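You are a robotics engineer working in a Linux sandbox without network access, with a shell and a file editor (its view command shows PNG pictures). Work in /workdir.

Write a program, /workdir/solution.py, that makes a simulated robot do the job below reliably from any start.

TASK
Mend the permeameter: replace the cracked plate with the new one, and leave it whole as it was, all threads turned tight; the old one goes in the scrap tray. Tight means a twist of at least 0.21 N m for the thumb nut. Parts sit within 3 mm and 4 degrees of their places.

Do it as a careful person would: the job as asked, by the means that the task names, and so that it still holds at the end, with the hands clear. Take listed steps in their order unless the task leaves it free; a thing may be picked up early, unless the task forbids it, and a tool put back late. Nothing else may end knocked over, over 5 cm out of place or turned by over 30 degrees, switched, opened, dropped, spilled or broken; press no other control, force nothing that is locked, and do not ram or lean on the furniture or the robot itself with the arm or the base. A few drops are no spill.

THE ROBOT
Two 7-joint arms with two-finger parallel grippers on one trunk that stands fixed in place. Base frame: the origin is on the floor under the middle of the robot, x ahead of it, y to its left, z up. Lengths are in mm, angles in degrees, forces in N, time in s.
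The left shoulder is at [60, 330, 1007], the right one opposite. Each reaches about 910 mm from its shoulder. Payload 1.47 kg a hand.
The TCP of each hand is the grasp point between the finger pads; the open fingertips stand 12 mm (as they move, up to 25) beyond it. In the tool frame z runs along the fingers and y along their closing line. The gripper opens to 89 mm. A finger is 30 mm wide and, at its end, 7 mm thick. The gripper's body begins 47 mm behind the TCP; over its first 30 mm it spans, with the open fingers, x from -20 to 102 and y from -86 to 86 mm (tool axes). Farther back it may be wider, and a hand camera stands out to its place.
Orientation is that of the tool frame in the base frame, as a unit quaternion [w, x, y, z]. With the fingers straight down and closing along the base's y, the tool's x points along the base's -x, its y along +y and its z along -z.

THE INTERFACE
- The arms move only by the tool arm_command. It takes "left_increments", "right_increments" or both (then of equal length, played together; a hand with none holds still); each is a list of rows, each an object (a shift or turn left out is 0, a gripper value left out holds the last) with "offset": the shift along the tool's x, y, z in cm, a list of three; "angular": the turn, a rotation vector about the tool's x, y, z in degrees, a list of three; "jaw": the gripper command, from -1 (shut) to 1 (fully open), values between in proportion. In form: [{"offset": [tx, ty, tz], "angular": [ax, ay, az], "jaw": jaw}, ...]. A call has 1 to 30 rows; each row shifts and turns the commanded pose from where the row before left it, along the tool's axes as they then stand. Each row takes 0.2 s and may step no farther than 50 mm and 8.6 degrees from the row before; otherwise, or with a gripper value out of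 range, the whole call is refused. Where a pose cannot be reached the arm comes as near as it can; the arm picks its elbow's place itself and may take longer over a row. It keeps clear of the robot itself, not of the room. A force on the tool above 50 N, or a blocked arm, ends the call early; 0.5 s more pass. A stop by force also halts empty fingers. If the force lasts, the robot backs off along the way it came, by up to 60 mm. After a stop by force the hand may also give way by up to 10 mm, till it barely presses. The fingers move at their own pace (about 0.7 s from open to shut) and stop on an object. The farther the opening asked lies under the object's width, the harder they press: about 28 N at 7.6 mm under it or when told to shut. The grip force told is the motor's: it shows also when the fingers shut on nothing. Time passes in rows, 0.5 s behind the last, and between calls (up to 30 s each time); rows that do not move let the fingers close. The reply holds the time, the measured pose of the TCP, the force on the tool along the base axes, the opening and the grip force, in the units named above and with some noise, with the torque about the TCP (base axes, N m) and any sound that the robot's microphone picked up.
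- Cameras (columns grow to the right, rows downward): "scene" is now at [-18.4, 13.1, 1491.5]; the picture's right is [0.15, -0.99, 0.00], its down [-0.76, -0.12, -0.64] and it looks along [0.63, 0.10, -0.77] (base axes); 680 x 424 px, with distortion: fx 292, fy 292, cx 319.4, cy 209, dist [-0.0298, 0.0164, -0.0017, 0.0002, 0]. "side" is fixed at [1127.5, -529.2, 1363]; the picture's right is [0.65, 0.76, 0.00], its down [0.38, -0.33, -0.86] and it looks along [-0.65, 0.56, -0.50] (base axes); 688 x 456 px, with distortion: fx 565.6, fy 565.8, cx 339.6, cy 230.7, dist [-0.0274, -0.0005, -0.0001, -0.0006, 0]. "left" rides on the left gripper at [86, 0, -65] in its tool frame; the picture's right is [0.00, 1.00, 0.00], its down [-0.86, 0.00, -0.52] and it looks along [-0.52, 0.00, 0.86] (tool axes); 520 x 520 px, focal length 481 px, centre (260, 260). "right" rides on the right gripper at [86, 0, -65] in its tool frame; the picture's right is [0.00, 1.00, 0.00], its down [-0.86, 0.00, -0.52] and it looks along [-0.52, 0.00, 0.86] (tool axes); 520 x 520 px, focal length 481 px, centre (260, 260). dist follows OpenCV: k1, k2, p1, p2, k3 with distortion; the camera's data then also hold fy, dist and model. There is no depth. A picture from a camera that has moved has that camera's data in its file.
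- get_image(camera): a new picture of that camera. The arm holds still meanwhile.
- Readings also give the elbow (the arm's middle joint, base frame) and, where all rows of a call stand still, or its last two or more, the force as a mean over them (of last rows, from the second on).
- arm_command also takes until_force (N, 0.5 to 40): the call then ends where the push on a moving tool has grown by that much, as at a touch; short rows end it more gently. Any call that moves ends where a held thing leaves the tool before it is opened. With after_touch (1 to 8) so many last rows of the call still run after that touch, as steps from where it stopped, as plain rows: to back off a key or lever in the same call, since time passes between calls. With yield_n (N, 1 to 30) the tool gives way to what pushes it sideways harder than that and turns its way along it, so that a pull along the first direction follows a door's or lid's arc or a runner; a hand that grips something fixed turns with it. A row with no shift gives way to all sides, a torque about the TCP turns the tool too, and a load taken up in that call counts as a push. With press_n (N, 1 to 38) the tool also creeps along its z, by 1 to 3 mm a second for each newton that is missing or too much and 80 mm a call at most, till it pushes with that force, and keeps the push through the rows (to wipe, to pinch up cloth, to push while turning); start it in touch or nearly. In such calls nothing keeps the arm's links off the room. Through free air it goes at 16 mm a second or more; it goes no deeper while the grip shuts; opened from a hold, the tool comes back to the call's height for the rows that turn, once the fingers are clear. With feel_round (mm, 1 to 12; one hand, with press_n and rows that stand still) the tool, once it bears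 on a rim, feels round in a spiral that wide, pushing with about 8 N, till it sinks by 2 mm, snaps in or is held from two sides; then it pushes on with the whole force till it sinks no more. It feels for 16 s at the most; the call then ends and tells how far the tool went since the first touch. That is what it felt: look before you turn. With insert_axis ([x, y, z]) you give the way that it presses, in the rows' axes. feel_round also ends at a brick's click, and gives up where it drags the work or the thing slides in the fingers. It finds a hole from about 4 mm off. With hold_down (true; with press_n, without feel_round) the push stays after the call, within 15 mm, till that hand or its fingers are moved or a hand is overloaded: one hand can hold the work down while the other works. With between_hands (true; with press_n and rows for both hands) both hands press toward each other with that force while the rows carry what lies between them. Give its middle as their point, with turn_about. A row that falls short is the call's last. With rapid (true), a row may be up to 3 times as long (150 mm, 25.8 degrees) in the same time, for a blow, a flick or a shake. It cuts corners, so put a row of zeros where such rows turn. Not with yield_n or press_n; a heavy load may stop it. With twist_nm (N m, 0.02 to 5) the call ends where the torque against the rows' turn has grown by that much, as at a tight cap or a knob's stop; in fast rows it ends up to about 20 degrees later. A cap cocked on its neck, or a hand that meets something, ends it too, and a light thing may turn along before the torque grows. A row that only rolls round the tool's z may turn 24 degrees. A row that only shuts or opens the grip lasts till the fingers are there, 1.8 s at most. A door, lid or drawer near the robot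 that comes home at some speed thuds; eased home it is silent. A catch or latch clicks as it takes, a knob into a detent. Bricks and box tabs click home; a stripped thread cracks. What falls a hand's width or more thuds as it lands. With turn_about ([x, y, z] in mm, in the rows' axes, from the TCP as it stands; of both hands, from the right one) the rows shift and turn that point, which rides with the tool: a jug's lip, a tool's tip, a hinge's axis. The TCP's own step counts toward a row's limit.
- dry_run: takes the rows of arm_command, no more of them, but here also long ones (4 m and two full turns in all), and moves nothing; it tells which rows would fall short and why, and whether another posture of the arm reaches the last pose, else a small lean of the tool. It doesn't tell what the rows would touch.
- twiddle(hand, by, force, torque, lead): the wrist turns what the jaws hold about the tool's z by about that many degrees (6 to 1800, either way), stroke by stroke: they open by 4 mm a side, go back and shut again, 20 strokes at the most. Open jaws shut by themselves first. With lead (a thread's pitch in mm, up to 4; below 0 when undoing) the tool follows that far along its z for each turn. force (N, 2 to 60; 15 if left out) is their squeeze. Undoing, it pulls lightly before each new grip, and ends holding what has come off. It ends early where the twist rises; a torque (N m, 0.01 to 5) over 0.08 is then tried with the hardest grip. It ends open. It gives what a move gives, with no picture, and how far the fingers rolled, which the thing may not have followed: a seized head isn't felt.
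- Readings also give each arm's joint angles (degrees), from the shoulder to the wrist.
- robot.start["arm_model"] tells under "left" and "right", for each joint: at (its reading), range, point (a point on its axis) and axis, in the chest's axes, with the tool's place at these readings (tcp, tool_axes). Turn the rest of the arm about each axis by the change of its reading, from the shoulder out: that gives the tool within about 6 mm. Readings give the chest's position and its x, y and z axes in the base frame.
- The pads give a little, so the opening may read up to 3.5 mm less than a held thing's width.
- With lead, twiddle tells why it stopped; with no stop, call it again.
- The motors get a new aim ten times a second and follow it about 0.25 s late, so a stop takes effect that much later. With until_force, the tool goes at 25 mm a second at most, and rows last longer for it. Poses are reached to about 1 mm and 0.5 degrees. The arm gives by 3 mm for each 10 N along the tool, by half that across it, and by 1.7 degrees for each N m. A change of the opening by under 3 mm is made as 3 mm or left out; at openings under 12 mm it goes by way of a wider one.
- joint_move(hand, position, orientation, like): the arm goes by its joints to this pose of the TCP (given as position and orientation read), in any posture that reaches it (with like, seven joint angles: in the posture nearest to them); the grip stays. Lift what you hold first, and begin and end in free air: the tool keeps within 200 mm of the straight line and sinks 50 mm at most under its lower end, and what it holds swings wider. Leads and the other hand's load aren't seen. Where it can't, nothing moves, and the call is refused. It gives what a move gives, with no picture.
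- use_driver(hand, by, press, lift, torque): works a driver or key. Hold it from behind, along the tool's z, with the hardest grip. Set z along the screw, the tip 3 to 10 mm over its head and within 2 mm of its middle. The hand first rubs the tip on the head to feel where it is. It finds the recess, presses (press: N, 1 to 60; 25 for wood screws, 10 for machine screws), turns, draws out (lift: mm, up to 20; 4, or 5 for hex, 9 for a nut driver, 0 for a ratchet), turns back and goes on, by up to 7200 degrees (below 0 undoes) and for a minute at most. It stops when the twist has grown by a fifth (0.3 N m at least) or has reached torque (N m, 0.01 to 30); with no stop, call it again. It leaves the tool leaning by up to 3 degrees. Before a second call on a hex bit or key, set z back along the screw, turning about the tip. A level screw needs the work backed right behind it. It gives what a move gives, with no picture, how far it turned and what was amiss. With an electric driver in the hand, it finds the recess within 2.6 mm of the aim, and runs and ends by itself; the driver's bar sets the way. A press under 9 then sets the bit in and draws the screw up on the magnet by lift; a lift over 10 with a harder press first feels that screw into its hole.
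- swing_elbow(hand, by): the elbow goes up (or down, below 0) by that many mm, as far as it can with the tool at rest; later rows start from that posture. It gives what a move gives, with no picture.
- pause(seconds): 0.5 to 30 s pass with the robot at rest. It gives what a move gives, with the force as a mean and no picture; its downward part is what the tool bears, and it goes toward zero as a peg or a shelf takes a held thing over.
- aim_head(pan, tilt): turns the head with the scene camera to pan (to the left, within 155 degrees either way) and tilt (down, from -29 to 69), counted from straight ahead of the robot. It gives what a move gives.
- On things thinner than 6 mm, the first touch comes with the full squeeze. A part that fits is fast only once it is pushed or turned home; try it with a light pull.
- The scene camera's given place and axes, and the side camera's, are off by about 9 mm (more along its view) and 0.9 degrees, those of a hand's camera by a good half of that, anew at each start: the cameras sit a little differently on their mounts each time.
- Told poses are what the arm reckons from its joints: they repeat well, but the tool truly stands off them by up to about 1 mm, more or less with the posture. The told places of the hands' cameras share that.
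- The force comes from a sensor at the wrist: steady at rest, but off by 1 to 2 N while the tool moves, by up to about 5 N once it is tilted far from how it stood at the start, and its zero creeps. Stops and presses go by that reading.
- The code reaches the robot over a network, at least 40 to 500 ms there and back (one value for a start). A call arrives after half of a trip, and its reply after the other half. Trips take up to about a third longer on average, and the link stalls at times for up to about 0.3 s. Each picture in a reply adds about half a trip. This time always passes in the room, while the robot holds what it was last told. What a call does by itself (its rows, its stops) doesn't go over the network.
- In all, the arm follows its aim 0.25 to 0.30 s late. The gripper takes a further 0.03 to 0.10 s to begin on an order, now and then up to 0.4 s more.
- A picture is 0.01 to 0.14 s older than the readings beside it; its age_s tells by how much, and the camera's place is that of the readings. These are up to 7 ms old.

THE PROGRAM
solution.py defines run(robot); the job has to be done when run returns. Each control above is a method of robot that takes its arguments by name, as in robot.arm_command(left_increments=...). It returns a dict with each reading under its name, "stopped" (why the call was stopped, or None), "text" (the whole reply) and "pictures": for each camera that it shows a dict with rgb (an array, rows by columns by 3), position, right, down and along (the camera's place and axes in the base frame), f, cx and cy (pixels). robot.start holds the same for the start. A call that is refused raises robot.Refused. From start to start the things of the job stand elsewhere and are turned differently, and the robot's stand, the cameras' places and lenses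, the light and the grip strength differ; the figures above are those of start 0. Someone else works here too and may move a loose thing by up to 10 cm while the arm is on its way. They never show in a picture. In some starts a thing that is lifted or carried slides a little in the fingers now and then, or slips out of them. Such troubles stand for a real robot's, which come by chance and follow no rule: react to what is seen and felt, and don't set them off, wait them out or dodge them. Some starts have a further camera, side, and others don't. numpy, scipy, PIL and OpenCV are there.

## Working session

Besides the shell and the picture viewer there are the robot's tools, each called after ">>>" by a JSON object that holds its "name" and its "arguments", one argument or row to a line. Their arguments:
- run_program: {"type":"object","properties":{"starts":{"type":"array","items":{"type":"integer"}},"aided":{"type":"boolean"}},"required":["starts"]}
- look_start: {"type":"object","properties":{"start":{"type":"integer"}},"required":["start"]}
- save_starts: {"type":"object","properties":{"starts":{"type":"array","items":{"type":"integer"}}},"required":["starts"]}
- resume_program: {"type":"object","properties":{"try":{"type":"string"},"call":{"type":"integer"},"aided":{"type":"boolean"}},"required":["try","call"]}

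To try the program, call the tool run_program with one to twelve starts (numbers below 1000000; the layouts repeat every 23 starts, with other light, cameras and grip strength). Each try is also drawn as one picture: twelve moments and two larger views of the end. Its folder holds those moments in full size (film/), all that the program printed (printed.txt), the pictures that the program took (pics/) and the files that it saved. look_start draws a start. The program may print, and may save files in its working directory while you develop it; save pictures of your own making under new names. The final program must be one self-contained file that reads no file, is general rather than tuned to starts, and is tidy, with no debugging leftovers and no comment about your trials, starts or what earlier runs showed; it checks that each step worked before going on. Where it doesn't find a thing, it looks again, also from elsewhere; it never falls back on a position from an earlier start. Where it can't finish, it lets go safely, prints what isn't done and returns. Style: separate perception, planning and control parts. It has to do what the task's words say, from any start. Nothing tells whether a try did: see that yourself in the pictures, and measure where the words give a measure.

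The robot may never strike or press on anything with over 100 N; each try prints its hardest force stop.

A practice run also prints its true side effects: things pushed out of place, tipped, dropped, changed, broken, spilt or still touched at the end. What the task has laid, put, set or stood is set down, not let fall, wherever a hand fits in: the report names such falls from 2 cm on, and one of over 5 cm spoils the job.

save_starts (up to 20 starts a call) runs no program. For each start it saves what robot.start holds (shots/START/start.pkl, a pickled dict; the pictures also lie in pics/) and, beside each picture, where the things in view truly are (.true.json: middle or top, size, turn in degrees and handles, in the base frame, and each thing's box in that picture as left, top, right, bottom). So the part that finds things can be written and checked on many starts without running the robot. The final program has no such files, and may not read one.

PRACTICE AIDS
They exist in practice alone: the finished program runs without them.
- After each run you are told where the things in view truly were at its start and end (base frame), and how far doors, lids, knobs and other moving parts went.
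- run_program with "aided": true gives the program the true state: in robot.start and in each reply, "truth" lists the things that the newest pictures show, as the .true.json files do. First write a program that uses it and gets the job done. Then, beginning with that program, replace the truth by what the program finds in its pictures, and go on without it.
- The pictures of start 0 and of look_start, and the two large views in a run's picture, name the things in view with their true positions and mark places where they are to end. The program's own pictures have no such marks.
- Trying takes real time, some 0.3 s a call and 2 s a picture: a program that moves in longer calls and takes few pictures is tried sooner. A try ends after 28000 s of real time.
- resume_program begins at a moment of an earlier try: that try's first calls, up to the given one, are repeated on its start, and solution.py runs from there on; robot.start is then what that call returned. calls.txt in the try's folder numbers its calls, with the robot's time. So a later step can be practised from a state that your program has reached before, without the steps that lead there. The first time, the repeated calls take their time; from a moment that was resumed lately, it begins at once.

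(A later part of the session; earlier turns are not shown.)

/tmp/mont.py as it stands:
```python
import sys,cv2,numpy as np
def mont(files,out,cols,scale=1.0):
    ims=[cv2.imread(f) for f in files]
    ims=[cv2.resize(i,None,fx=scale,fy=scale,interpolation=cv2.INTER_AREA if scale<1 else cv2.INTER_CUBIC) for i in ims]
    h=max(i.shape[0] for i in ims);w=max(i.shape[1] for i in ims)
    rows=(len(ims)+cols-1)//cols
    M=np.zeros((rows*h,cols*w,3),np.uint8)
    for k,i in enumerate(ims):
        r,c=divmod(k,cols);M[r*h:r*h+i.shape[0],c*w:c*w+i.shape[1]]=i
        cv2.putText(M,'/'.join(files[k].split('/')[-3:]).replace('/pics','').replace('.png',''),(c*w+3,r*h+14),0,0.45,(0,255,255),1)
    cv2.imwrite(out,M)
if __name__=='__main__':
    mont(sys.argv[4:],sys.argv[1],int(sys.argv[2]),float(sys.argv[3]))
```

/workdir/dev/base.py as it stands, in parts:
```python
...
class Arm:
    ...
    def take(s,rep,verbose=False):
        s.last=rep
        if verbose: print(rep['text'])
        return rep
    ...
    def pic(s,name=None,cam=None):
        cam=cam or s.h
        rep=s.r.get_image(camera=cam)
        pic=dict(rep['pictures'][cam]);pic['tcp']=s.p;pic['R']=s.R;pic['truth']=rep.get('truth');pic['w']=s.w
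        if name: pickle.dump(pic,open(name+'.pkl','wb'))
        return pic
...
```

>>> {"name": "run_program", "arguments": {
  "starts": [2],
  "aided": true
}}

```text
start 2: the program ran to its end; ended at 79 s after 42 calls; force stops 0; side effects: none; picture: runs/005_start2/film.png
truly, at the start (base frame, mm): cell base middle [636.0, 80.0, 795.0], turned -91.0 degrees; new plate middle [547.0, -64.0, 744.0], turned -99.0 degrees; brass soil ring middle [636.0, 90.0, 791.0], turned -91.0 degrees; cell head middle [636.0, 90.0, 832.0], turned -91.0 degrees; thumb nut middle [637.0, 140.0, 841.0], turned -91.0 degrees; thumb nut middle [635.0, 40.0, 841.0], turned -91.0 degrees; cracked plate middle [636.0, 90.0, 766.0], turned -91.0 degrees; scrap top [760.0, -170.0, 744.0], turned -90.0 degrees
truly, at the end (base frame, mm): cell base middle [636.0, 80.0, 795.0], turned -91.0 degrees; new plate middle [547.0, -64.0, 744.0], turned -99.0 degrees; brass soil ring middle [636.0, 90.0, 791.0], turned -91.0 degrees; cell head middle [636.0, 90.0, 832.0], turned -91.0 degrees; thumb nut middle [637.0, 140.0, 842.0], turned -97.0 degrees; thumb nut middle [635.0, 40.0, 841.0], turned -91.0 degrees; cracked plate middle [636.0, 90.0, 766.0], turned -91.0 degrees; scrap top [760.0, -170.0, 744.0], turned -90.0 degrees; scrap tray middle [760.0, -170.0, 754.0], turned -90.0 degrees; cell leaflet middle [1009.0, -5.0, 873.0], turned -85.0 degrees
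chest position: [-0.2, -0.1, 1007.0]
chest axes: [[1.0, 0.0, 0.0], [0.0, 1.0, 0.0], [0.0, 0.0, 1.0]]
head pan, tilt: [-8.6, 48.6]
fingers rolled: -360.0
strokes: 3 36.629332304000854
{'stopped': None, 'clock': 78.0, 'left_position': [636.2, 139.0, 861.9], 'left_orientation': [0.0, 0.258, 0.966, 0.0], 'left_wrist_force': [0.0, 0.1, 0.2], 'left_mean force': [0.05, 0.01, 0.06], 'left_moment': [-0.01, 0.0, 0.0], 'left_grip_width': 45.6, 'left_gripper_force': 0.0, 'left_joint angles': [58.7, 46.8, -56.0, 88.1, 40.9, 67.3, 145.0], 'left_elbow': [218.1, 153.0, 1186.1], 'right_position': [379.9, -300.5, 1099.7], 'right_orientation': [0.0, -0.001, 1.0, 0.0], 'right_wrist_force': [0.0, 0.1, 0.4], 'right_mean force': [-0.02, 0.06, 0.44], 'right_moment': [-0.02, 0.0, 0.0], 'right_grip_width': 88.8, 'right_gripper_force': 0.1, 'right_joint angles': [37.3, -33.3, -22.4, 122.6, -12.0, 88.7, -161.5], 'right_elbow': [-23.9, -418.9, 1278.9], 'chest position': [-0.2, -0.1, 1007.0], 'chest axes': [[1.0, 0.0, 0.0], [0.0, 1.0, 0.0], [0.0, 0.0, 1.0]], 'head pan, tilt': [-8.6, 48.6], 'fingers rolled': -360.0, 'strokes': 3, 'truth': [{'name': 'cell base', 'centre': [636.0, 80.0, 795.0], 'size': [155.0, 90.0, 109.0], 'yaw': -91.0, 'tilt': 0, 'foot_top_z': [740.0, 849.0]}, {'name': 'new plate', 'centre': [547.0, -64.0, 744.0], 'size': [54.0, 54.0, 9.0], 'yaw': -99.0, 'tilt': 0, 'foot_top_z': [740.0, 749.0]}, {'name': 'brass soil ring', 'centre': [636.0, 90.0, 791.0], 'size': [54.0, 54.0, 40.0], 'yaw': -91.0, 'tilt': 0, 'foot_top_z': [771.0, 811.0]}, {'name': 'cell head', 'centre': [636.0, 90.0, 832.0], 'size': [132.0, 58.0, 42.0], 'yaw': -91.0, 'tilt': 0, 'foot_top_z': [811.0, 853.0]}, {'name': 'thumb nut', 'centre': [637.0, 140.0, 842.0], 'size': [32.0, 32.0, 16.0], 'yaw': -97.0, 'tilt': 0, 'foot_top_z':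 [834.0, 850.0]}, {'name': 'thumb nut', 'centre': [635.0, 40.0, 841.0], 'size': [32.0, 32.0, 16.0], 'yaw': -91.0, 'tilt': 0, 'foot_top_z': [833.0, 849.0]}, {'name': 'cracked plate', 'centre': [636.0, 90.0, 766.0], 'size': [54.0, 54.0, 9.0], 'yaw': -91.0, 'tilt': 0, 'foot_top_z': [762.0, 771.0]}, {'name': 'scrap', 'top': [760.0, -170.0, 744.0], 'size': [144.0, 109.0], 'yaw': -90.0}, {'name': 'scrap tray', 'centre': [760.0, -170.0, 754.0], 'size': [150.0, 115.0, 28.0], 'yaw': -90.0, 'tilt': 0, 'foot_top_z': [740.0, 768.0]}, {'name': 'cell leaflet', 'centre': [1009.0, -5.0, 873.0], 'size': [420.0, 193.0, 265.0], 'yaw': -85.0, 'tilt': 0, 'foot_top_z': [740.0, 1005.0]}], 'pictures': {}}
```

```bash
cd /workdir; grep -v "^right_\|^chest\|^head" runs/005_start2/printed.txt | cut -c1-220; tail -8 runs/005_start2/calls.txt; python3 /tmp/mont.py view/a.png 3 1.0 $(ls runs/005_start2/pics/*_left.png | tail -9)
```

```text
go right [ 380 -300 1100] -> [ 379.9 -300.5 1099.7] err [-0.1 -0.5 -0.3] rot 0.28 F [ 0.   0.1 -0.2] w 88.8 stop None t 1.9 pics []
go left [ 560  260 1000] -> [559.6 260.  999.9] err [-0.4  0.  -0.1] rot 0.16 F [-0.3  0.2 -0.1] w 88.8 stop None t 5.1 pics []
jaw 89 -> 88.8 gf 0.1 F [-0.2  0.2 -0.2] p [ 559.4  259.7 1000. ] None
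go left [560 260 775] -> [559.7 260.5 774.6] err [-0.3  0.5 -0.4] rot 0.16 F [-0.2 -0.1 -0.2] w 88.8 stop None t 8.2 pics []
go left [560 260 745] -> [560.  259.9 752.8] err [ 0.  -0.1  7.8] rot 0.16 F [0.1 0.  0.2] w 88.8 stop stopped in row 13 (left hand): the force on the tool changed by as much as was asked; the commanded pose now lies on 
clock: 12.7
left_position: [560.1, 260.1, 752.9]
left_orientation: [0.0, -0.702, 0.713, -0.001]
left_wrist_force: [-0.1, 0.0, 0.1]
left_mean force: [-0.12, 0.0, 0.13]
left_moment: [-0.01, -0.01, 0.01]
go left [560 260 775] -> [560.1 260.  774.6] err [ 0.1  0.  -0.4] rot 0.62 F [-0.1 -0.1 -0.2] w 88.8 stop None t 13.6 pics []
jaw 70 -> 69.9 gf 0.1 F [-0.2  0.  -0.2] p [560.4 260.2 774.5] None
go left [560 260 775] -> [560.2 260.1 775.5] err [0.2 0.1 0.5] rot 0.2 F [ 0.  -0.2 -0.4] w 69.9 stop None t 16.1 pics []
go left [560 260 745] -> [560.  260.2 759.4] err [ 0.   0.2 14.4] rot 0.2 F [-0.1  0.1  0.5] w 69.9 stop stopped in row 10 (left hand): the force on the tool changed by as much as was asked; the commanded pose now lies o
clock: 20.1
left_position: [559.9, 260.3, 759.4]
left_orientation: [0.001, -0.702, 0.713, -0.001]
left_wrist_force: [-0.3, 0.1, 0.2]
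left_mean force: [-0.26, 0.11, 0.35]
left_moment: [-0.04, -0.05, 0.
go left [560 260 775] -> [559.5 260.2 774.7] err [-0.5  0.2 -0.3] rot 0.2 F [ 0.2  0.  -0.3] w 69.9 stop None t 21.0 pics []
jaw 54 -> 54.0 gf 0.1 F [ 0.   0.1 -0.1] p [560.1 259.8 774.6] None
go left [560 260 775] -> [560.3 259.9 775.8] err [ 0.3 -0.1  0.8] rot 0.43 F [ 0.  -0.1 -0.2] w 54.0 stop None t 23.5 pics []
go left [560 260 745] -> [559.6 260.2 763.1] err [-0.4  0.2 18.1] rot 0.46 F [-0.5 -0.1  0. ] w 54.0 stop stopped in row 8 (left hand): the force on the tool changed by as much as was asked; the commanded pose now lies o
clock: 27.1
left_position: [559.7, 260.2, 763.1]
left_orientation: [0.0, -0.698, 0.716, 0.0]
left_wrist_force: [-0.4, 0.0, -0.1]
left_mean force: [-0.36, -0.1, -0.09]
left_moment: [0.0, -0.05, 0.0]
le
go left [560 260 775] -> [560.4 260.  774.5] err [ 0.4  0.  -0.5] rot 0.2 F [-0.3 -0.1 -0.2] w 54.0 stop None t 28.0 pics []
jaw 32 -> 32.1 gf 0.1 F [-0.3  0.  -0.3] p [560.5 259.9 774.3] None
go left [560 260 775] -> [559.3 260.2 775.5] err [-0.7  0.2  0.5] rot 0.11 F [-0.3 -0.2 -0.1] w 32.1 stop None t 30.4 pics []
go left [560 260 745] -> [559.6 260.1 765.5] err [-0.4  0.1 20.5] rot 0.11 F [-0.4 -0.1  0.1] w 32.1 stop stopped in row 7 (left hand): the force on the tool changed by as much as was asked; the commanded pose now lies o
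clock: 33.9
left_position: [559.7, 260.2, 765.5]
left_orientation: [0.0, -0.702, 0.713, 0.0]
left_wrist_force: [-0.5, -0.2, 0.2]
left_mean force: [-0.42, -0.17, 0.25]
left_moment: [0.02, -0.07, 0.0]
l
go left [560 260 775] -> [560.3 259.9 774.5] err [ 0.3 -0.1 -0.5] rot 0.2 F [-0.5 -0.3  0. ] w 32.1 stop None t 34.8 pics []
jaw 10 -> 9.9 gf 0.0 F [-0.5 -0.2 -0.4] p [560.1 259.9 774.4] None
go left [560 260 775] -> [560.3 260.  775.8] err [0.3 0.  0.8] rot 0.11 F [-0.3 -0.3 -0.4] w 9.9 stop None t 37.2 pics []
go left [560 260 745] -> [560.4 260.7 765.6] err [ 0.4  0.7 20.6] rot 0.11 F [-0.2  0.2  0.4] w 9.9 stop stopped in row 7 (left hand): the force on the tool changed by as much as was asked; the commanded pose now lies on
clock: 40.6
left_position: [560.0, 259.8, 765.8]
left_orientation: [0.0, -0.702, 0.713, 0.0]
left_wrist_force: [-0.2, 0.2, 0.0]
left_mean force: [-0.18, 0.17, 0.14]
left_moment: [-0.03, -0.03, 0.0]
le
go left [560 260 775] -> [559.6 259.4 774.8] err [-0.4 -0.6 -0.2] rot 0.47 F [-0.3 -0.2 -0.1] w 9.9 stop None t 41.6 pics []
jaw 50 -> 50.1 gf 0.0 F [-0.3 -0.3 -0.3] p [559.2 259.5 775.4] None
go left [560 260 920] -> [560.  259.6 919.4] err [ 0.  -0.4 -0.6] rot 0.25 F [-0.2 -0.3 -0.3] w 50.1 stop None t 45.0 pics []
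go left [637 140 920] -> [637.4 139.6 920.1] err [ 0.4 -0.4  0.1] rot 0.38 F [-0.1  0.1 -0.7] w 50.1 stop None t 47.3 pics []
go left [637 140 861] -> [636.9 139.5 860.9] err [-0.1 -0.5 -0.1] rot 0.33 F [-0.3  0.   0.1] w 50.1 stop None t 50.8 pics []
clock: 52.5
left_position: [636.4, 139.1, 861.0]
left_orientation: [0.003, 0.966, -0.257, -0.001]
left_wrist_force: [-1.7, -1.6, 0.6]
left_mean force: [-1.13, -0.71, 0.41]
left_moment: [-0.06, 0.01, 0.01]
left_grip_width: 30.9
left_gripper_force: 26.6
left_joint angles: [49.8, 39.8, -41.6, 88.9, 29.1, 62.5, -28.7]
left_elbow: [227.2, 186.1, 1207.0]
left joints allow a turn about the tool's z of: [160.0, -220.0]
jaw 20 -> 30.9 gf 26.6 F [-1.7 -1.6  0.6] p [636.4 139.1 861. ] None
clock: 78.0
left_position: [636.2, 139.0, 861.9]
left_orientation: [0.0, 0.258, 0.966, 0.0]
left_wrist_force: [0.0, 0.1, 0.2]
left_mean force: [0.05, 0.01, 0.06]
left_moment: [-0.01, 0.0, 0.0]
left_grip_width: 45.6
left_gripper_force: 0.0
left_joint angles: [58.7, 46.8, -56.0, 88.1, 40.9, 67.3, 145.0]
left_elbow: [218.1, 153.0, 1186.1]
fingers rolled: -360.0
strokes: 3 36.629332304000854
{'stopped': None, 'clock': 78.0, 'left_position': [636.2, 139.0, 861.9], 'left_orientation': [0.0, 0.258, 0.966, 0.0], 'left_wrist_force': [0.0, 0.1, 0.2], 'left_mean force': [0.05, 0.01, 0.06], 'left_moment': [-0.01, 0.
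35 47.3 s arm_command
36 47.5 s get_image
37 50.8 s arm_command
38 51.0 s get_image
39 52.5 s arm_command
40 52.7 s get_image
41 78.0 s twiddle
42 78.3 s get_image
```

View /workdir/view/a.png

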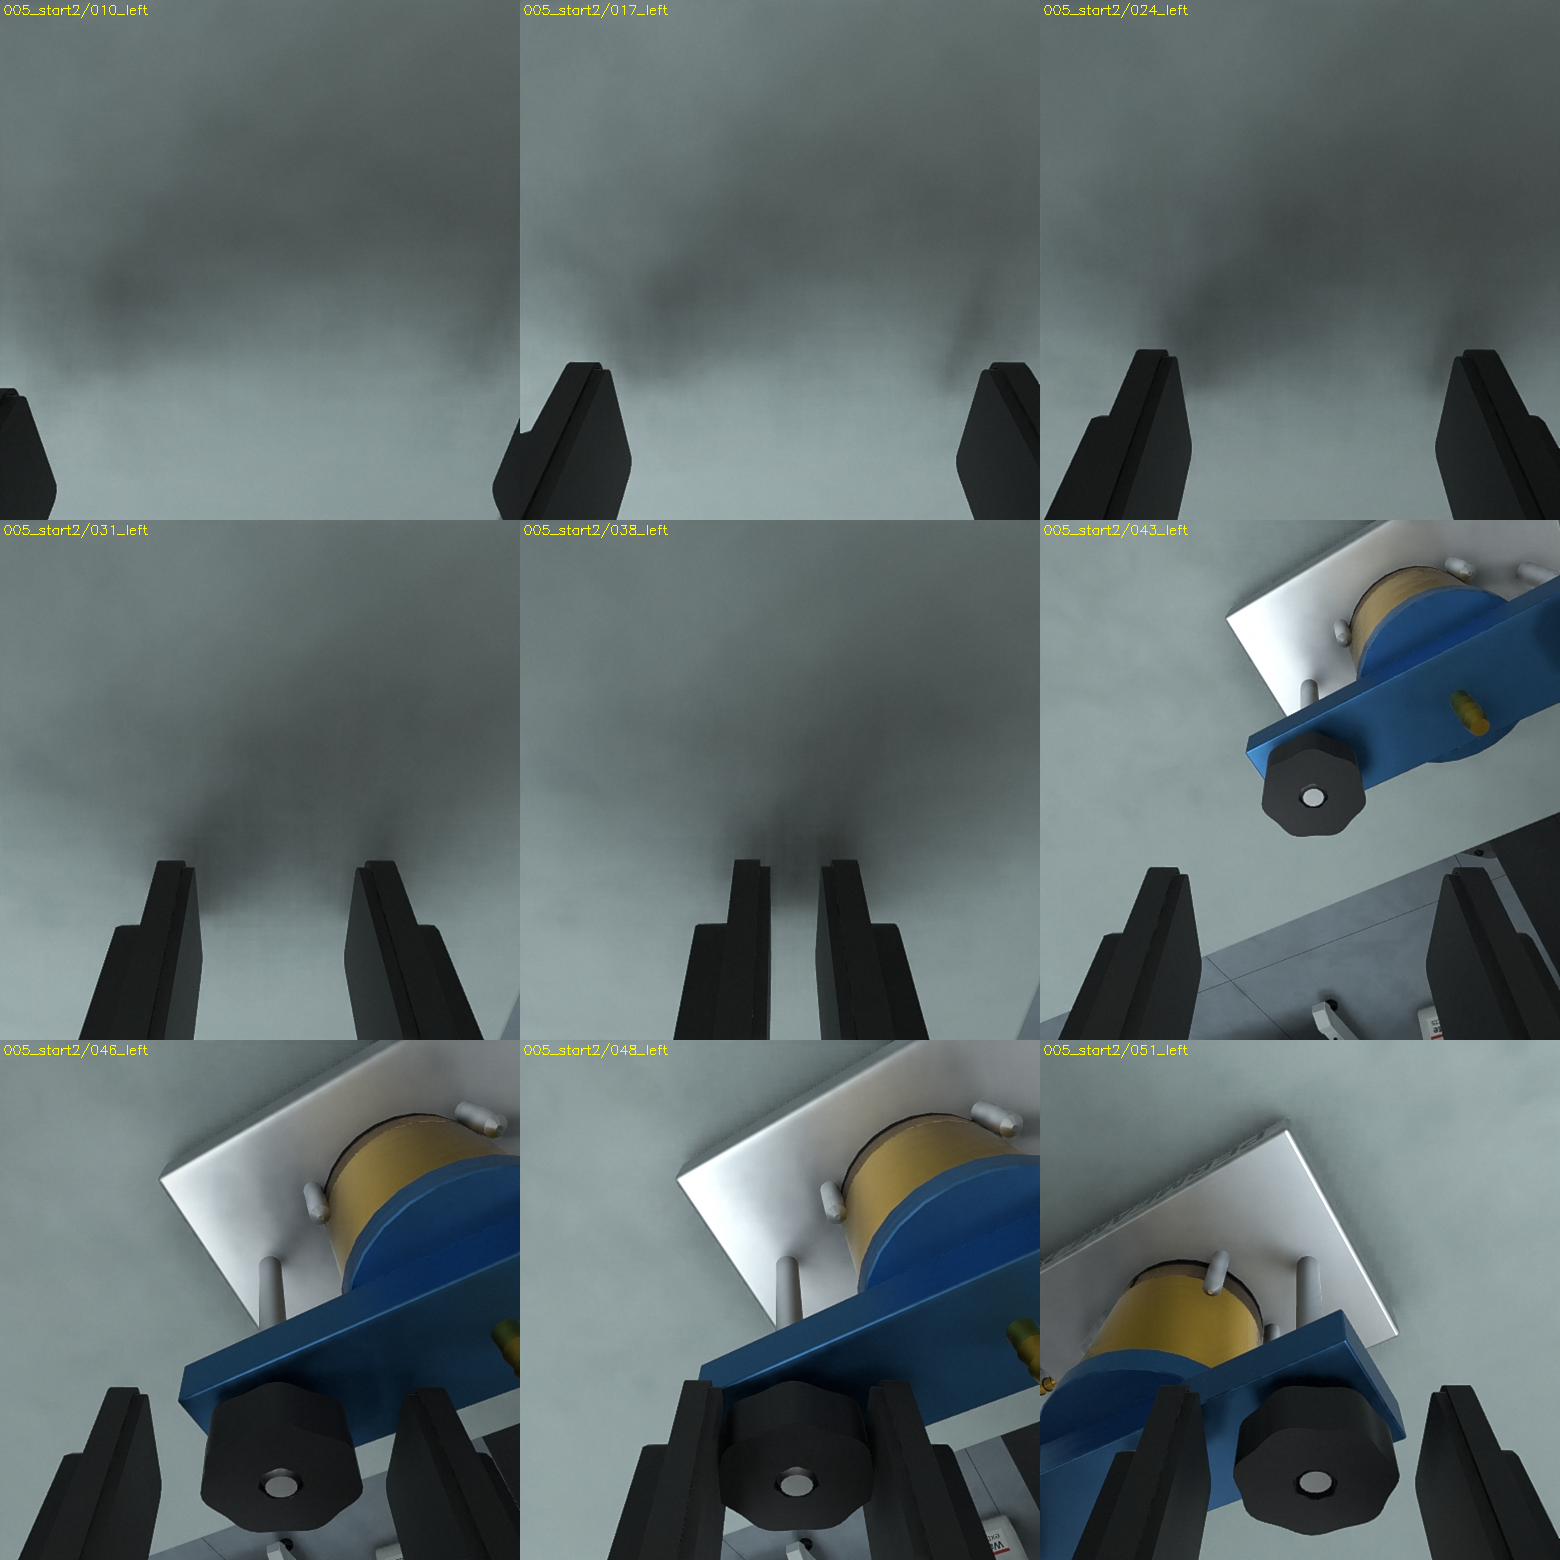

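```bash
cd /workdir/dev; cat > e3.py <<'E'
def short(rep,h='left'):
    return ' | '.join(l for l in rep['text'].split('\n') if not l.startswith(('right_' if h=='left' else 'left_','chest','head')))
def tr(rep,*names):
    return [(t['name'],t.get('centre'),t.get('yaw'),t.get('tilt')) for t in rep['truth'] if t['name'] in names]
def run(robot):
    L=Arm(robot,'left')
    for k in range(8):
        t=time.time()
        rep=L.take(robot.twiddle(hand='left',by=-720,force=20,lead=-1.25))
        print(short(rep),time.time()-t)
        print(tr(rep,'thumb nut','cell base'))
        L.pic('n%d'%k)
        if rep['left_gripper_force']>3: break
E
cat base.py e3.py > ../solution.py
```

```text
(no output)
```

>>> {"name": "resume_program", "arguments": {
  "try": "005_start2",
  "call": 41,
  "aided": true
}}

```text
start 2: the program ran to its end; ended at 230 s after 6 calls; force stops 0; side effects: wj cell nut0 is still touched; picture: runs/006_start2/film.png
truly, at the start (base frame, mm): cell base middle [636.0, 80.0, 795.0], turned -91.0 degrees; new plate middle [547.0, -64.0, 744.0], turned -99.0 degrees; brass soil ring middle [636.0, 90.0, 791.0], turned -91.0 degrees; cell head middle [636.0, 90.0, 832.0], turned -91.0 degrees; thumb nut middle [637.0, 140.0, 841.0], turned -91.0 degrees; thumb nut middle [635.0, 40.0, 841.0], turned -91.0 degrees; cracked plate middle [636.0, 90.0, 766.0], turned -91.0 degrees; scrap top [760.0, -170.0, 744.0], turned -90.0 degrees
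truly, at the end (base frame, mm): cell base middle [635.0, 80.0, 795.0], turned -91.0 degrees; new plate middle [547.0, -64.0, 744.0], turned -99.0 degrees; brass soil ring middle [636.0, 90.0, 791.0], turned -91.0 degrees; cell head middle [635.0, 90.0, 832.0], turned -91.0 degrees; thumb nut middle [637.0, 140.0, 853.0], turned -87.0 degrees; thumb nut middle [635.0, 40.0, 841.0], turned -91.0 degrees; cracked plate middle [636.0, 90.0, 766.0], turned -91.0 degrees; scrap top [760.0, -170.0, 744.0], turned -90.0 degrees; scrap tray middle [760.0, -170.0, 754.0], turned -90.0 degrees; cell leaflet middle [1009.0, -5.0, 873.0], turned -85.0 degrees
clock: 137.6 | left_position: [636.0, 139.2, 865.0] | left_orientation: [0.002, 0.258, 0.966, -0.004] | left_wrist_force: [0.1, -0.2, 0.0] | left_mean force: [0.12, -0.24, -0.1] | left_moment: [0.03, 0.02, -0.01] | left_grip_width: 44.7 | left_gripper_force: 0.0 | left_joint angles: [44.7, 36.5, -34.1, 89.7, 23.2, 60.5, 154.4] | left_elbow: [230.0, 204.0, 1217.0] | fingers rolled: -720.0 | strokes: 5 75.6433527469635
[('cell base', [635.0, 80.0, 795.0], -91.0, 0), ('thumb nut', [636.0, 140.0, 845.0], -97.0, 0), ('thumb nut', [635.0, 40.0, 841.0], -91.0, 0)]
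clock: 198.6 | left_position: [636.1, 139.1, 867.4] | left_orientation: [0.008, 0.257, 0.966, 0.004] | left_wrist_force: [0.2, 0.0, 0.0] | left_mean force: [0.06, -0.14, -0.01] | left_moment: [0.0, 0.03, 0.0] | left_grip_width: 44.7 | left_gripper_force: 0.1 | left_joint angles: [39.7, 33.9, -26.7, 90.9, 16.4, 58.3, 158.7] | left_elbow: [230.9, 219.1, 1224.1] | fingers rolled: -720.0 | strokes: 5 70.83041429519653
[('cell base', [635.0, 80.0, 795.0], -91.0, 0), ('thumb nut', [636.0, 140.0, 847.0], -97.0, 0), ('thumb nut', [635.0, 40.0, 841.0], -91.0, 0)]
clock: 229.3 | left_position: [636.1, 139.0, 874.2] | left_orientation: [0.002, 0.168, 0.986, 0.003] | left_wrist_force: [0.1, -0.5, -0.7] | left_moment: [0.07, 0.01, 0.0] | left_grip_width: 29.7 | left_gripper_force: 27.5 | left_joint angles: [39.6, 34.0, -26.9, 89.4, 16.5, 60.4, 169.1] | left_elbow: [230.9, 219.1, 1224.1] | fingers rolled: -370.0 | strokes: 3 | stopped: it has come off its thread and is still held 36.30524253845215
[('cell base', [635.0, 80.0, 795.0], -91.0, 0), ('thumb nut', [637.0, 140.0, 853.0], -87.0, 0), ('thumb nut', [635.0, 40.0, 841.0], -91.0, 0)]
```

```bash
cd /workdir/dev; cat > base.py <<'E'
import numpy as np, cv2, pickle, time
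from scipy.spatial.transform import Rotation as Rot
np.set_printoptions(suppress=True,linewidth=200)
def quat2R(q):
    return Rot.from_quat([q[1],q[2],q[3],q[0]]).as_matrix()
def R2quat(R):
    q=Rot.from_matrix(R).as_quat(); return [float(q[3]),float(q[0]),float(q[1]),float(q[2])]
DOWN=np.diag([-1.,1.,-1.])
def down(yaw,pitch=0):
    return Rot.from_euler('z',yaw,degrees=True).as_matrix()@DOWN@Rot.from_euler('y',pitch,degrees=True).as_matrix()
def yawof(R): return np.degrees(np.arctan2(-R[0,1],R[1,1]))%360
def short(rep,h='left'):
    return ' | '.join(l.replace(h+'_','') for l in rep['text'].split('\n') if not l.startswith(('right' if h=='left' else 'left','chest','head')))
def tr(rep,*names):
    return [(t['name'],t.get('centre'),t.get('yaw'),t.get('tilt')) for t in rep['truth'] if t['name'] in names]
def tip(w): return 12.7+np.sqrt(55**2-(35.465-(89-w)/2)**2)-42.04
class Arm:
    def __init__(s,robot,hand):
        s.r=robot;s.h=hand;s.last=robot.start
        if hand+'_position' not in s.last: s.last=robot.pause(seconds=0.5)
        s.sync()
    def sync(s): s.cp=s.p;s.cR=s.R
    def take(s,rep,verbose=False):
        s.last=rep
        if verbose: print(short(rep,s.h))
        return rep
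    @property
    def p(s): return np.array(s.last[s.h+'_position'],float)
    @property
    def R(s): return quat2R(s.last[s.h+'_orientation'])
    @property
    def F(s): return np.array(s.last[s.h+'_wrist_force'],float)
    @property
    def w(s): return s.last[s.h+'_grip_width']
    def rows(s,p,R,step=40,turn=8,jaw=None):
        p0=s.cp;R0=s.cR
        p=np.array(p,float)
        rv=Rot.from_matrix(R0.T@R).as_rotvec()
        n=max(1,int(np.ceil(max(np.linalg.norm(p-p0)/step,np.degrees(np.linalg.norm(rv))/turn))))
        out=[];Rk=R0
        for k in range(n):
            row={'offset':[float(v) for v in Rk.T@(p-p0)/n/10],'angular':[float(v) for v in np.degrees(rv)/n]}
            if jaw is not None: row['jaw']=jaw
            out.append(row);Rk=Rk@Rot.from_rotvec(rv/n).as_matrix()
        return out
    def cmd(s,rows,verbose=False,**k):
        rep=s.take(s.r.arm_command(**{s.h+'_increments':rows},**k),verbose)
        for r in rows:
            s.cp=s.cp+s.cR@np.array(r.get('offset',[0,0,0]))*10
            s.cR=s.cR@Rot.from_rotvec(r.get('angular',[0,0,0]),degrees=True).as_matrix()
        if rep['stopped'] or 'out of reach' in rep['text'] or 'yield_n' in k or 'press_n' in k: s.sync()
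        return rep
    def go(s,p,R=None,step=40,turn=8,jaw=None,verbose=False,**k):
        R=s.cR if R is None else R
        rows=s.rows(p,R,step,turn,jaw)
        while rows:
            rep=s.cmd(rows[:30],verbose,**k);rows=rows[30:]
            if rep['stopped']: break
        print('go',s.h,np.round(p,1),'->',s.p,'err',np.round(s.p-p,1),'rot',round(np.degrees(Rot.from_matrix(R.T@s.R).magnitude()),2),'F',s.F,'w',s.w,'t',rep['clock'],rep['stopped'] or '')
        return rep
    def jaw(s,w,verbose=False):
        rep=s.cmd([{'jaw':float(np.clip(w/89*2-1,-1,1))}],verbose)
        print('jaw',w,'->',s.w,'gf',rep[s.h+'_gripper_force'],'F',s.F,'p',s.p,rep['stopped'] or '')
        return rep
    def pic(s,name=None,cam=None):
        cam=cam or s.h
        rep=s.r.get_image(camera=cam)
        pic=dict(rep['pictures'][cam]);pic['tcp']=s.p;pic['R']=s.R;pic['truth']=rep.get('truth');pic['w']=s.w
        if name: pickle.dump(pic,open(name+'.pkl','wb'))
        return pic
    def look(s,target,dist,yaw,elev,name=None):
        R=down(yaw,-(58.8-elev))
        along=R@np.array([-0.518,0,0.855])
        cam=np.array(target)-dist*along
        s.go(cam-R@np.array([86,0,-65]),R)
        return s.pic(name)
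    def roll(s,deg,dz=0,rate=24,verbose=True,**k):
        n=int(np.ceil(abs(deg)/rate))
        t=time.time()
        rep=s.cmd([{'offset':[0,0,dz/n/10],'angular':[0,0,deg/n]}]*n,verbose,**k)
        print('   real',round(time.time()-t,1))
        return rep
E
cat > e4.py <<'E'
def run(robot):
    L=Arm(robot,'left')
    L.go(L.p+[0,0,30],step=10)
    for k in range(4):
        t=time.time();L.take(robot.pause(seconds=0.5),True);t1=time.time();p=L.pic('h%d'%k);print(p['position'],p['along'],p['right'],t1-t,time.time()-t1)
    L.go([560,260,900],down(40))
    L.go([560,260,775]);L.go([560,260,755],step=2,until_force=2)
    L.pic('h5')
    L.jaw(50)
    L.go([560,260,830]);L.pic('h6')
    print(tr(L.last,'thumb nut'))
    L.go([560,260,920])
    L.go([635,40,920],down(0))
    L.pic('h7')
    L.go([634.5,39.5,861.5],step=10,until_force=5)
    for k in range(8):
        L.jaw(20)
        L.roll(-300,-1.25*300/360)
        print(tr(L.last,'thumb nut','cell base'))
        z=L.cp.copy()
        L.go(z+[0,0,2.5],step=1,until_force=3)
        if not L.last['stopped'] and L.F[2]>-2: break
        L.go(z)
        L.jaw(42)
        L.roll(300)
    L.pic('h8')
E
cat base.py e4.py > ../solution.py
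```

```text
(no output)
```

>>> {"name": "resume_program", "arguments": {
  "try": "006_start2",
  "call": 46,
  "aided": true
}}

```text
start 2: the program ran to its end; ended at 255 s after 24 calls; force stops 0; side effects: none; picture: runs/007_start2/film.png
truly, at the start (base frame, mm): cell base middle [636.0, 80.0, 795.0], turned -91.0 degrees; new plate middle [547.0, -64.0, 744.0], turned -99.0 degrees; brass soil ring middle [636.0, 90.0, 791.0], turned -91.0 degrees; cell head middle [636.0, 90.0, 832.0], turned -91.0 degrees; thumb nut middle [637.0, 140.0, 841.0], turned -91.0 degrees; thumb nut middle [635.0, 40.0, 841.0], turned -91.0 degrees; cracked plate middle [636.0, 90.0, 766.0], turned -91.0 degrees; scrap top [760.0, -170.0, 744.0], turned -90.0 degrees
truly, at the end (base frame, mm): cell base middle [635.0, 80.0, 795.0], turned -91.0 degrees; new plate middle [547.0, -64.0, 744.0], turned -99.0 degrees; brass soil ring middle [636.0, 90.0, 791.0], turned -91.0 degrees; cell head middle [635.0, 90.0, 832.0], turned -91.0 degrees; thumb nut middle [559.0, 263.0, 748.0], turned -35.0 degrees; thumb nut middle [635.0, 40.0, 841.0], turned -91.0 degrees; cracked plate middle [636.0, 90.0, 766.0], turned -91.0 degrees; scrap top [760.0, -170.0, 744.0], turned -90.0 degrees; scrap tray middle [760.0, -170.0, 754.0], turned -90.0 degrees; cell leaflet middle [1009.0, -5.0, 873.0], turned -85.0 degrees
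169.8] | elbow: [226.0, 224.1, 1229.9]
[553.3 167.6 968.7] [ 0.4919 -0.167  -0.8544] [0.3313 0.9435 0.0063] 1.562347412109375 0.7392585277557373
clock: 236.6 | position: [635.9, 139.3, 904.2] | orientation: [0.002, 0.168, 0.986, 0.003] | wrist_force: [0.0, -0.4, -0.3] | mean force: [0.0, -0.39, -0.31] | moment: [0.06, 0.01, 0.0] | grip_width: 29.7 | gripper_force: 28.2 | joint angles: [39.7, 32.2, -27.6, 87.2, 15.4, 64.3, 169.8] | elbow: [226.0, 224.1, 1229.9]
[553.3 167.6 968.7] [ 0.4919 -0.167  -0.8544] [0.3313 0.9435 0.0063] 1.31913423538208 0.7174777984619141
go left [560 260 900] -> [570.3 243.  901.5] err [ 10.3 -17.    1.5] rot 8.06 F [ 1.3 -0.1  0. ] w 29.7 t 239.4 
go left [560 260 775] -> [559.4 261.  774.7] err [-0.6  1.  -0.3] rot 0.16 F [-0.4 -0.4 -0.1] w 29.7 t 241.0 
go left [560 260 755] -> [559.2 261.5 769. ] err [-0.8  1.5 14. ] rot 0.2 F [ 0.1 -0.4  0.3] w 29.7 t 242.6 stopped in row 4 (left hand): the force on the tool changed by as much as was asked; the commanded pose now lies on the row's line, as far along as the tool got
jaw 50 -> 49.5 gf 0.1 F [ 0.1 -0.5 -0.1] p [559.3 261.5 769. ] 
go left [560 260 830] -> [560.4 259.6 829.6] err [ 0.4 -0.4 -0.4] rot 0.16 F [ 0.1 -0.5 -0.2] w 49.5 t 245.2 
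[('thumb nut', [559.0, 263.0, 748.0], -35.0, 0), ('thumb nut', [635.0, 40.0, 841.0], -91.0, 0)]
go left [560 260 920] -> [559.9 259.7 919.8] err [-0.1 -0.3 -0.2] rot 0.0 F [ 0.1 -0.4 -0.4] w 49.5 t 246.9 
go left [635  40 920] -> [629.3  54.8 919.3] err [-5.7 14.8 -0.7] rot 1.95 F [0.4 0.1 0.3] w 49.5 t 248.8 
go left [634.5  39.5 861.5] -> [628.5  50.5 906.6] err [-6.  11.  45.1] rot 0.47 F [-0.2 -0.3  0. ] w 49.5 t 250.5 
jaw 20 -> 20.1 gf 0.1 F [ 0.  -0.4  0. ] p [628.4  50.6 906.7] 
clock: 252.8 | position: [628.4, 50.6, 906.6] | orientation: [-0.001, -0.013, 1.0, 0.001] | wrist_force: [-0.1, -0.4, -0.1] | moment: [0.07, -0.01, 0.0] | grip_width: 20.1 | gripper_force: 0.0 | joint angles: [66.2, 86.5, -109.4, 72.4, 92.5, 109.6, 175.2] | elbow: [223.1, 83.0, 1042.0] | left hand out of reach, approached as far as the arm can: row 1 (row 1: joint 7 at its end (1 is at the shoulder); short by 0.0 mm and 23.0 degrees) | left joints allow a turn about the tool's z of: [350.0, 0.0]
   real 0.7
[('cell base', [635.0, 80.0, 795.0], -91.0, 0), ('thumb nut', [559.0, 263.0, 748.0], -35.0, 0), ('thumb nut', [635.0, 40.0, 841.0], -91.0, 0)]
go left [628.4  50.6 909.1] -> [628.   50.  908.7] err [-0.4 -0.6 -0.4] rot 0.16 F [-0.1 -0.6  0. ] w 19.5 t 254.1
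```

```bash
cd /workdir; cut -c1-420 runs/007_start2/printed.txt | head -12; cat runs/007_start2/calls.txt | tail -26; python3 /tmp/mont.py view/a.png 3 1.0 $(ls runs/007_start2/pics/*_left.png | tail -6)
```

```text
go left [636.2 139.1 904. ] -> [635.8 139.  904.2] err [-0.4 -0.1  0.2] rot 0.0 F [ 0.  -0.5 -0.4] w 29.7 t 230.6 
clock: 231.9 | position: [635.9, 139.3, 904.2] | orientation: [0.002, 0.168, 0.986, 0.003] | wrist_force: [0.0, -0.2, -0.4] | mean force: [-0.01, -0.35, -0.34] | moment: [0.03, 0.0, 0.0] | grip_width: 29.7 | gripper_force: 27.7 | joint angles: [39.7, 32.2, -27.6, 87.2, 15.4, 64.3, 169.8] | elbow: [226.0, 224.1, 1229.9]
[553.3 167.6 968.7] [ 0.4919 -0.167  -0.8544] [0.3313 0.9435 0.0063] 1.327521562576294 0.872258186340332
clock: 233.5 | position: [635.9, 139.3, 904.2] | orientation: [0.002, 0.168, 0.986, 0.003] | wrist_force: [0.0, -0.3, -0.3] | mean force: [-0.04, -0.32, -0.35] | moment: [0.05, 0.0, 0.0] | grip_width: 29.7 | gripper_force: 28.1 | joint angles: [39.7, 32.2, -27.6, 87.2, 15.4, 64.3, 169.8] | elbow: [226.0, 224.1, 1229.9]
[553.3 167.6 968.7] [ 0.4919 -0.167  -0.8544] [0.3313 0.9435 0.0063] 1.499290943145752 0.7839813232421875
clock: 235.0 | position: [636.0, 139.3, 904.2] | orientation: [0.002, 0.168, 0.986, 0.003] | wrist_force: [0.0, -0.4, -0.3] | mean force: [-0.01, -0.35, -0.32] | moment: [0.06, 0.01, 0.0] | grip_width: 29.7 | gripper_force: 27.8 | joint angles: [39.7, 32.2, -27.6, 87.2, 15.4, 64.3, 169.8] | elbow: [226.0, 224.1, 1229.9]
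[553.3 167.6 968.7] [ 0.4919 -0.167  -0.8544] [0.3313 0.9435 0.0063] 1.562347412109375 0.7392585277557373
clock: 236.6 | position: [635.9, 139.3, 904.2] | orientation: [0.002, 0.168, 0.986, 0.003] | wrist_force: [0.0, -0.4, -0.3] | mean force: [0.0, -0.39, -0.31] | moment: [0.06, 0.01, 0.0] | grip_width: 29.7 | gripper_force: 28.2 | joint angles: [39.7, 32.2, -27.6, 87.2, 15.4, 64.3, 169.8] | elbow: [226.0, 224.1, 1229.9]
[553.3 167.6 968.7] [ 0.4919 -0.167  -0.8544] [0.3313 0.9435 0.0063] 1.31913423538208 0.7174777984619141
go left [560 260 900] -> [570.3 243.  901.5] err [ 10.3 -17.    1.5] rot 8.06 F [ 1.3 -0.1  0. ] w 29.7 t 239.4 
go left [560 260 775] -> [559.4 261.  774.7] err [-0.6  1.  -0.3] rot 0.16 F [-0.4 -0.4 -0.1] w 29.7 t 241.0 
go left [560 260 755] -> [559.2 261.5 769. ] err [-0.8  1.5 14. ] rot 0.2 F [ 0.1 -0.4  0.3] w 29.7 t 242.6 stopped in row 4 (left hand): the force on the tool changed by as much as was asked; the commanded pose now lies on the row's line, as far along as the tool got
45 198.8 s get_image
46 229.3 s twiddle
47 230.6 s arm_command
48 231.9 s pause
49 232.1 s get_image
50 233.5 s pause
51 233.7 s get_image
52 235.0 s pause
53 235.3 s get_image
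54 236.6 s pause
55 236.9 s get_image
56 239.4 s arm_command
57 241.0 s arm_command
58 242.6 s arm_command
59 242.8 s get_image
60 244.1 s arm_command
61 245.2 s arm_command
62 245.4 s get_image
63 246.9 s arm_command
64 248.8 s arm_command
65 249.1 s get_image
66 250.5 s arm_command
67 251.8 s arm_command
68 252.8 s arm_command
69 254.1 s arm_command
70 254.3 s get_image
```

View /workdir/view/a.png

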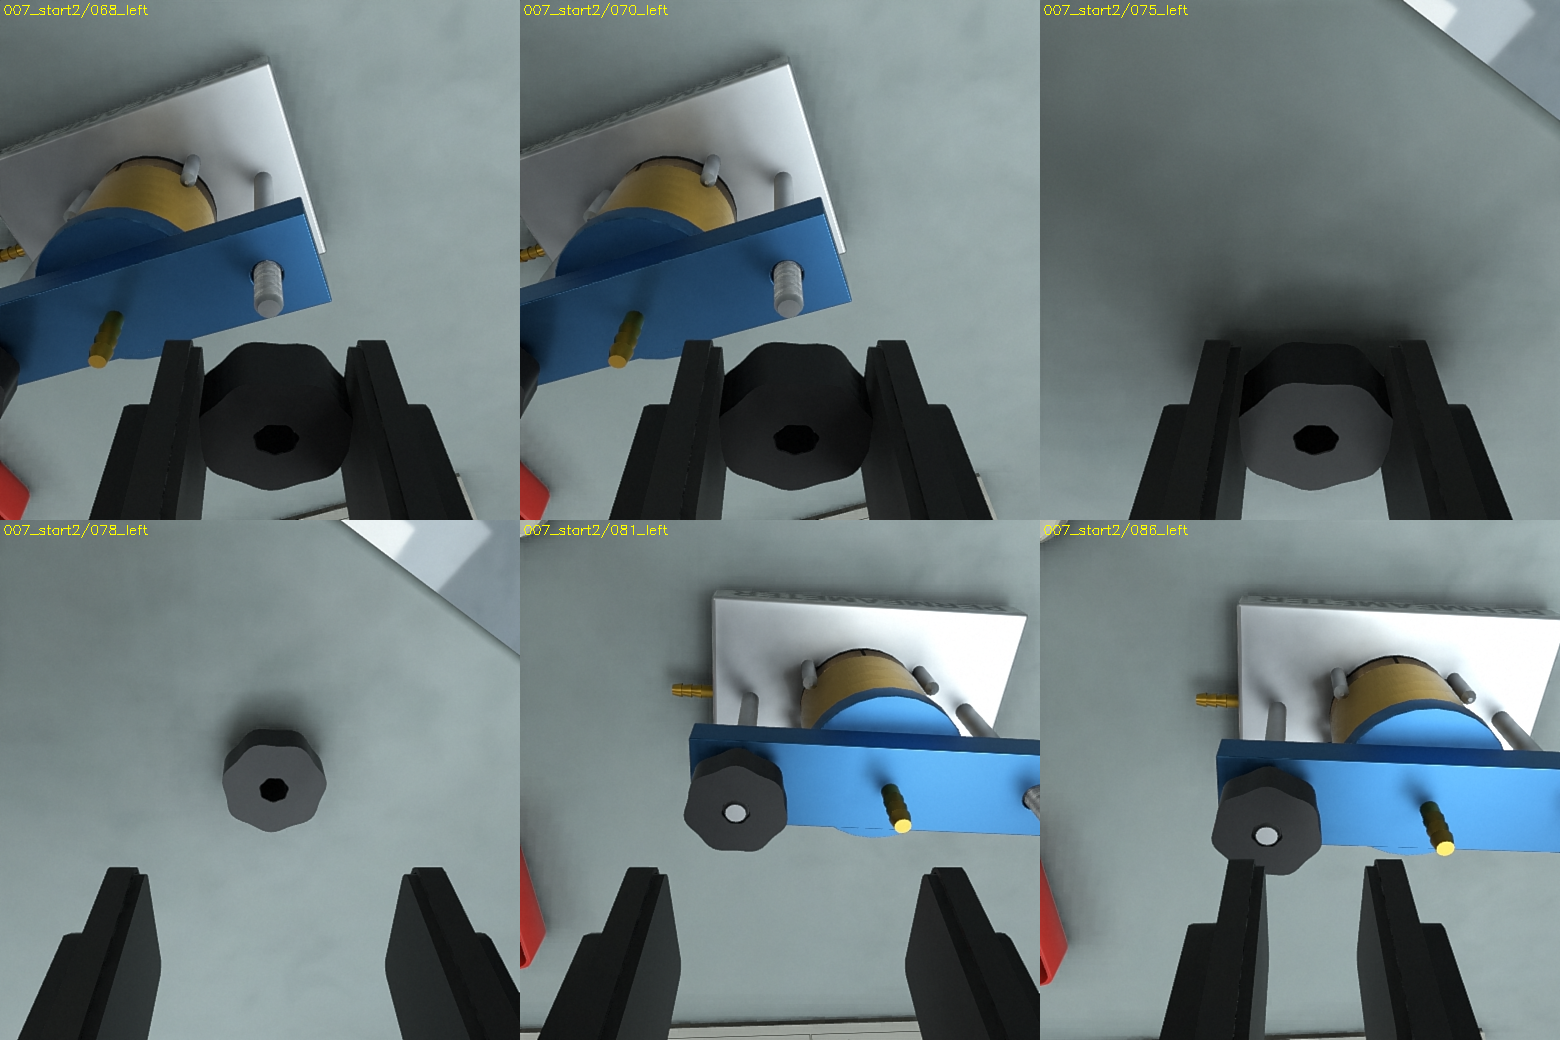

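```bash
cd /workdir/dev; cat >> base.py <<'E'
    def rel(s):
        j=s.last[s.h+'_joint angles'][6]
        return 180+j if s.h=='left' else 180-j
    def phi(s,p):
        return np.degrees(np.arctan2(p[1]-(330 if s.h=='left' else -330),p[0]-60))
    def turn_to(s,yaw,p=None):
        """vertical tool; yaw reached without crossing the wrist's limit"""
        p=s.cp if p is None else np.array(p,float)
        cur=yawof(s.cR)
        cur_u=cur+360*round((s.phi(s.cp)+s.rel()-cur)/360)
        tgt=s.phi(p)+(yaw-s.phi(p))%360
        d=tgt-cur_u
        if abs(d)>0.5: s.roll(-d,verbose=False)
        return s.go(p,down(yaw))
E
cat > e4.py <<'E'
def run(robot):
    L=Arm(robot,'left')
    L.turn_to(20,[635,40,920])
    L.pic('h7')
    L.go([634.7,39.5,861.5],step=10,until_force=5)
    for k in range(10):
        L.jaw(20)
        L.roll(-280,-1.25*280/360)
        print(tr(L.last,'thumb nut','cell base'))
        z=L.cp.copy()
        L.go(z+[0,0,2.5],step=1,until_force=3)
        if not L.last['stopped'] and L.F[2]>-2: break
        L.go(z)
        L.jaw(42)
        L.roll(280)
    L.pic('h8')
E
cat base.py e4.py > ../solution.py
```

```text
(no output)
```

>>> {"name": "resume_program", "arguments": {
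  "try": "007_start2",
  "call": 63,
  "aided": true
}}

```text
start 2: the program ran to its end; ended at 345 s after 50 calls; force stops 0; side effects: wj cell nut1 is still touched; picture: runs/008_start2/film.png
truly, at the start (base frame, mm): cell base middle [636.0, 80.0, 795.0], turned -91.0 degrees; new plate middle [547.0, -64.0, 744.0], turned -99.0 degrees; brass soil ring middle [636.0, 90.0, 791.0], turned -91.0 degrees; cell head middle [636.0, 90.0, 832.0], turned -91.0 degrees; thumb nut middle [637.0, 140.0, 841.0], turned -91.0 degrees; thumb nut middle [635.0, 40.0, 841.0], turned -91.0 degrees; cracked plate middle [636.0, 90.0, 766.0], turned -91.0 degrees; scrap top [760.0, -170.0, 744.0], turned -90.0 degrees
truly, at the end (base frame, mm): cell base middle [635.0, 79.0, 795.0], turned -91.0 degrees; new plate middle [547.0, -64.0, 744.0], turned -99.0 degrees; brass soil ring middle [635.0, 89.0, 791.0], turned -91.0 degrees; cell head middle [635.0, 89.0, 832.0], turned -91.0 degrees; thumb nut middle [635.0, 40.0, 851.0], turned -21.0 degrees; cracked plate middle [635.0, 89.0, 766.0], turned -91.0 degrees; scrap top [760.0, -170.0, 744.0], turned -90.0 degrees; scrap tray middle [760.0, -170.0, 754.0], turned -90.0 degrees; cell leaflet middle [1009.0, -5.0, 873.0], turned -85.0 degrees
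-> 42.0 gf 0.1 F [ 0.2 -0.6  0.1] p [633.6  38.7 868.3] 
clock: 327.3 | position: [635.9, 39.9, 867.5] | orientation: [0.005, -0.172, 0.985, -0.005] | wrist_force: [0.4, -0.4, 0.1] | moment: [0.04, 0.06, 0.01] | grip_width: 42.0 | gripper_force: 0.1 | joint angles: [59.1, 50.4, -50.5, 76.4, 39.5, 70.2, -153.8] | elbow: [221.9, 138.9, 1168.0] | left joints allow a turn about the tool's z of: [30.0, -340.0]
   real 2.1
jaw 20 -> 31.2 gf 27.8 F [ 1.7 -2.7 -0.2] p [635.8  39.2 867.2] 
clock: 331.8 | position: [636.0, 36.1, 868.2] | orientation: [0.012, 0.502, 0.865, -0.003] | wrist_force: [3.2, -6.5, -0.3] | moment: [0.01, 0.05, -0.03] | grip_width: 30.9 | gripper_force: 27.1 | joint angles: [68.8, 69.5, -80.6, 74.1, 68.8, 86.1, 116.6] | elbow: [209.0, 90.1, 1102.1] | left joints allow a turn about the tool's z of: [310.0, -60.0]
   real 4.7
[('cell base', [636.0, 79.0, 795.0], -90.0, 0), ('thumb nut', [559.0, 263.0, 748.0], -35.0, 0), ('thumb nut', [636.0, 39.0, 848.0], 60.0, 0)]
go left [634.7  39.5 870.8] -> [635.1  36.  868. ] err [ 0.4 -3.5 -2.8] rot 0.42 F [ 0.1 -1.2  0.1] w 30.9 t 333.3 stopped in row 3 (left hand): the force on the tool changed by as much as was asked; the commanded pose now lies on the row's line, as far along as the tool got
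go left [634.7  39.5 868.3] -> [635.1  36.1 868. ] err [ 0.4 -3.4 -0.3] rot 0.41 F [ 3.9 -5.5  0.1] w 30.9 t 334.3 
jaw 42 -> 41.7 gf 0.0 F [ 0.  -0.3 -0.1] p [635.1  36.2 868.1] 
clock: 339.0 | position: [634.8, 39.7, 868.3] | orientation: [0.007, -0.17, 0.985, -0.011] | wrist_force: [0.8, -0.5, -0.1] | moment: [0.08, 0.12, 0.01] | grip_width: 41.7 | gripper_force: 0.2 | joint angles: [59.4, 49.6, -50.3, 77.5, 39.6, 69.3, -154.3] | elbow: [220.2, 140.0, 1171.0] | left joints allow a turn about the tool's z of: [30.0, -340.0]
   real 1.8
jaw 20 -> 32.1 gf 27.6 F [ 2.2 -3.1 -0.3] p [635.4  38.4 868.8] 
clock: 343.4 | position: [634.7, 36.9, 870.5] | orientation: [0.015, 0.501, 0.866, -0.005] | wrist_force: [1.4, -4.2, -0.6] | moment: [0.01, -0.03, 0.01] | grip_width: 31.5 | gripper_force: 27.6 | joint angles: [69.3, 68.9, -80.6, 75.1, 68.7, 85.7, 116.5] | elbow: [206.0, 90.0, 1103.9] | left joints allow a turn about the tool's z of: [310.0, -60.0]
   real 5.0
[('cell base', [635.0, 79.0, 795.0], -91.0, 0), ('thumb nut', [559.0, 263.0, 748.0], -35.0, 0), ('thumb nut', [635.0, 39.0, 849.0], -21.0, 2)]
go left [634.6  39.6 871.8] -> [634.5  37.2 872.1] err [-0.1 -2.4  0.3] rot 0.41 F [ 0.6 -4.4 -1.2] w 31.5 t 344.7
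```

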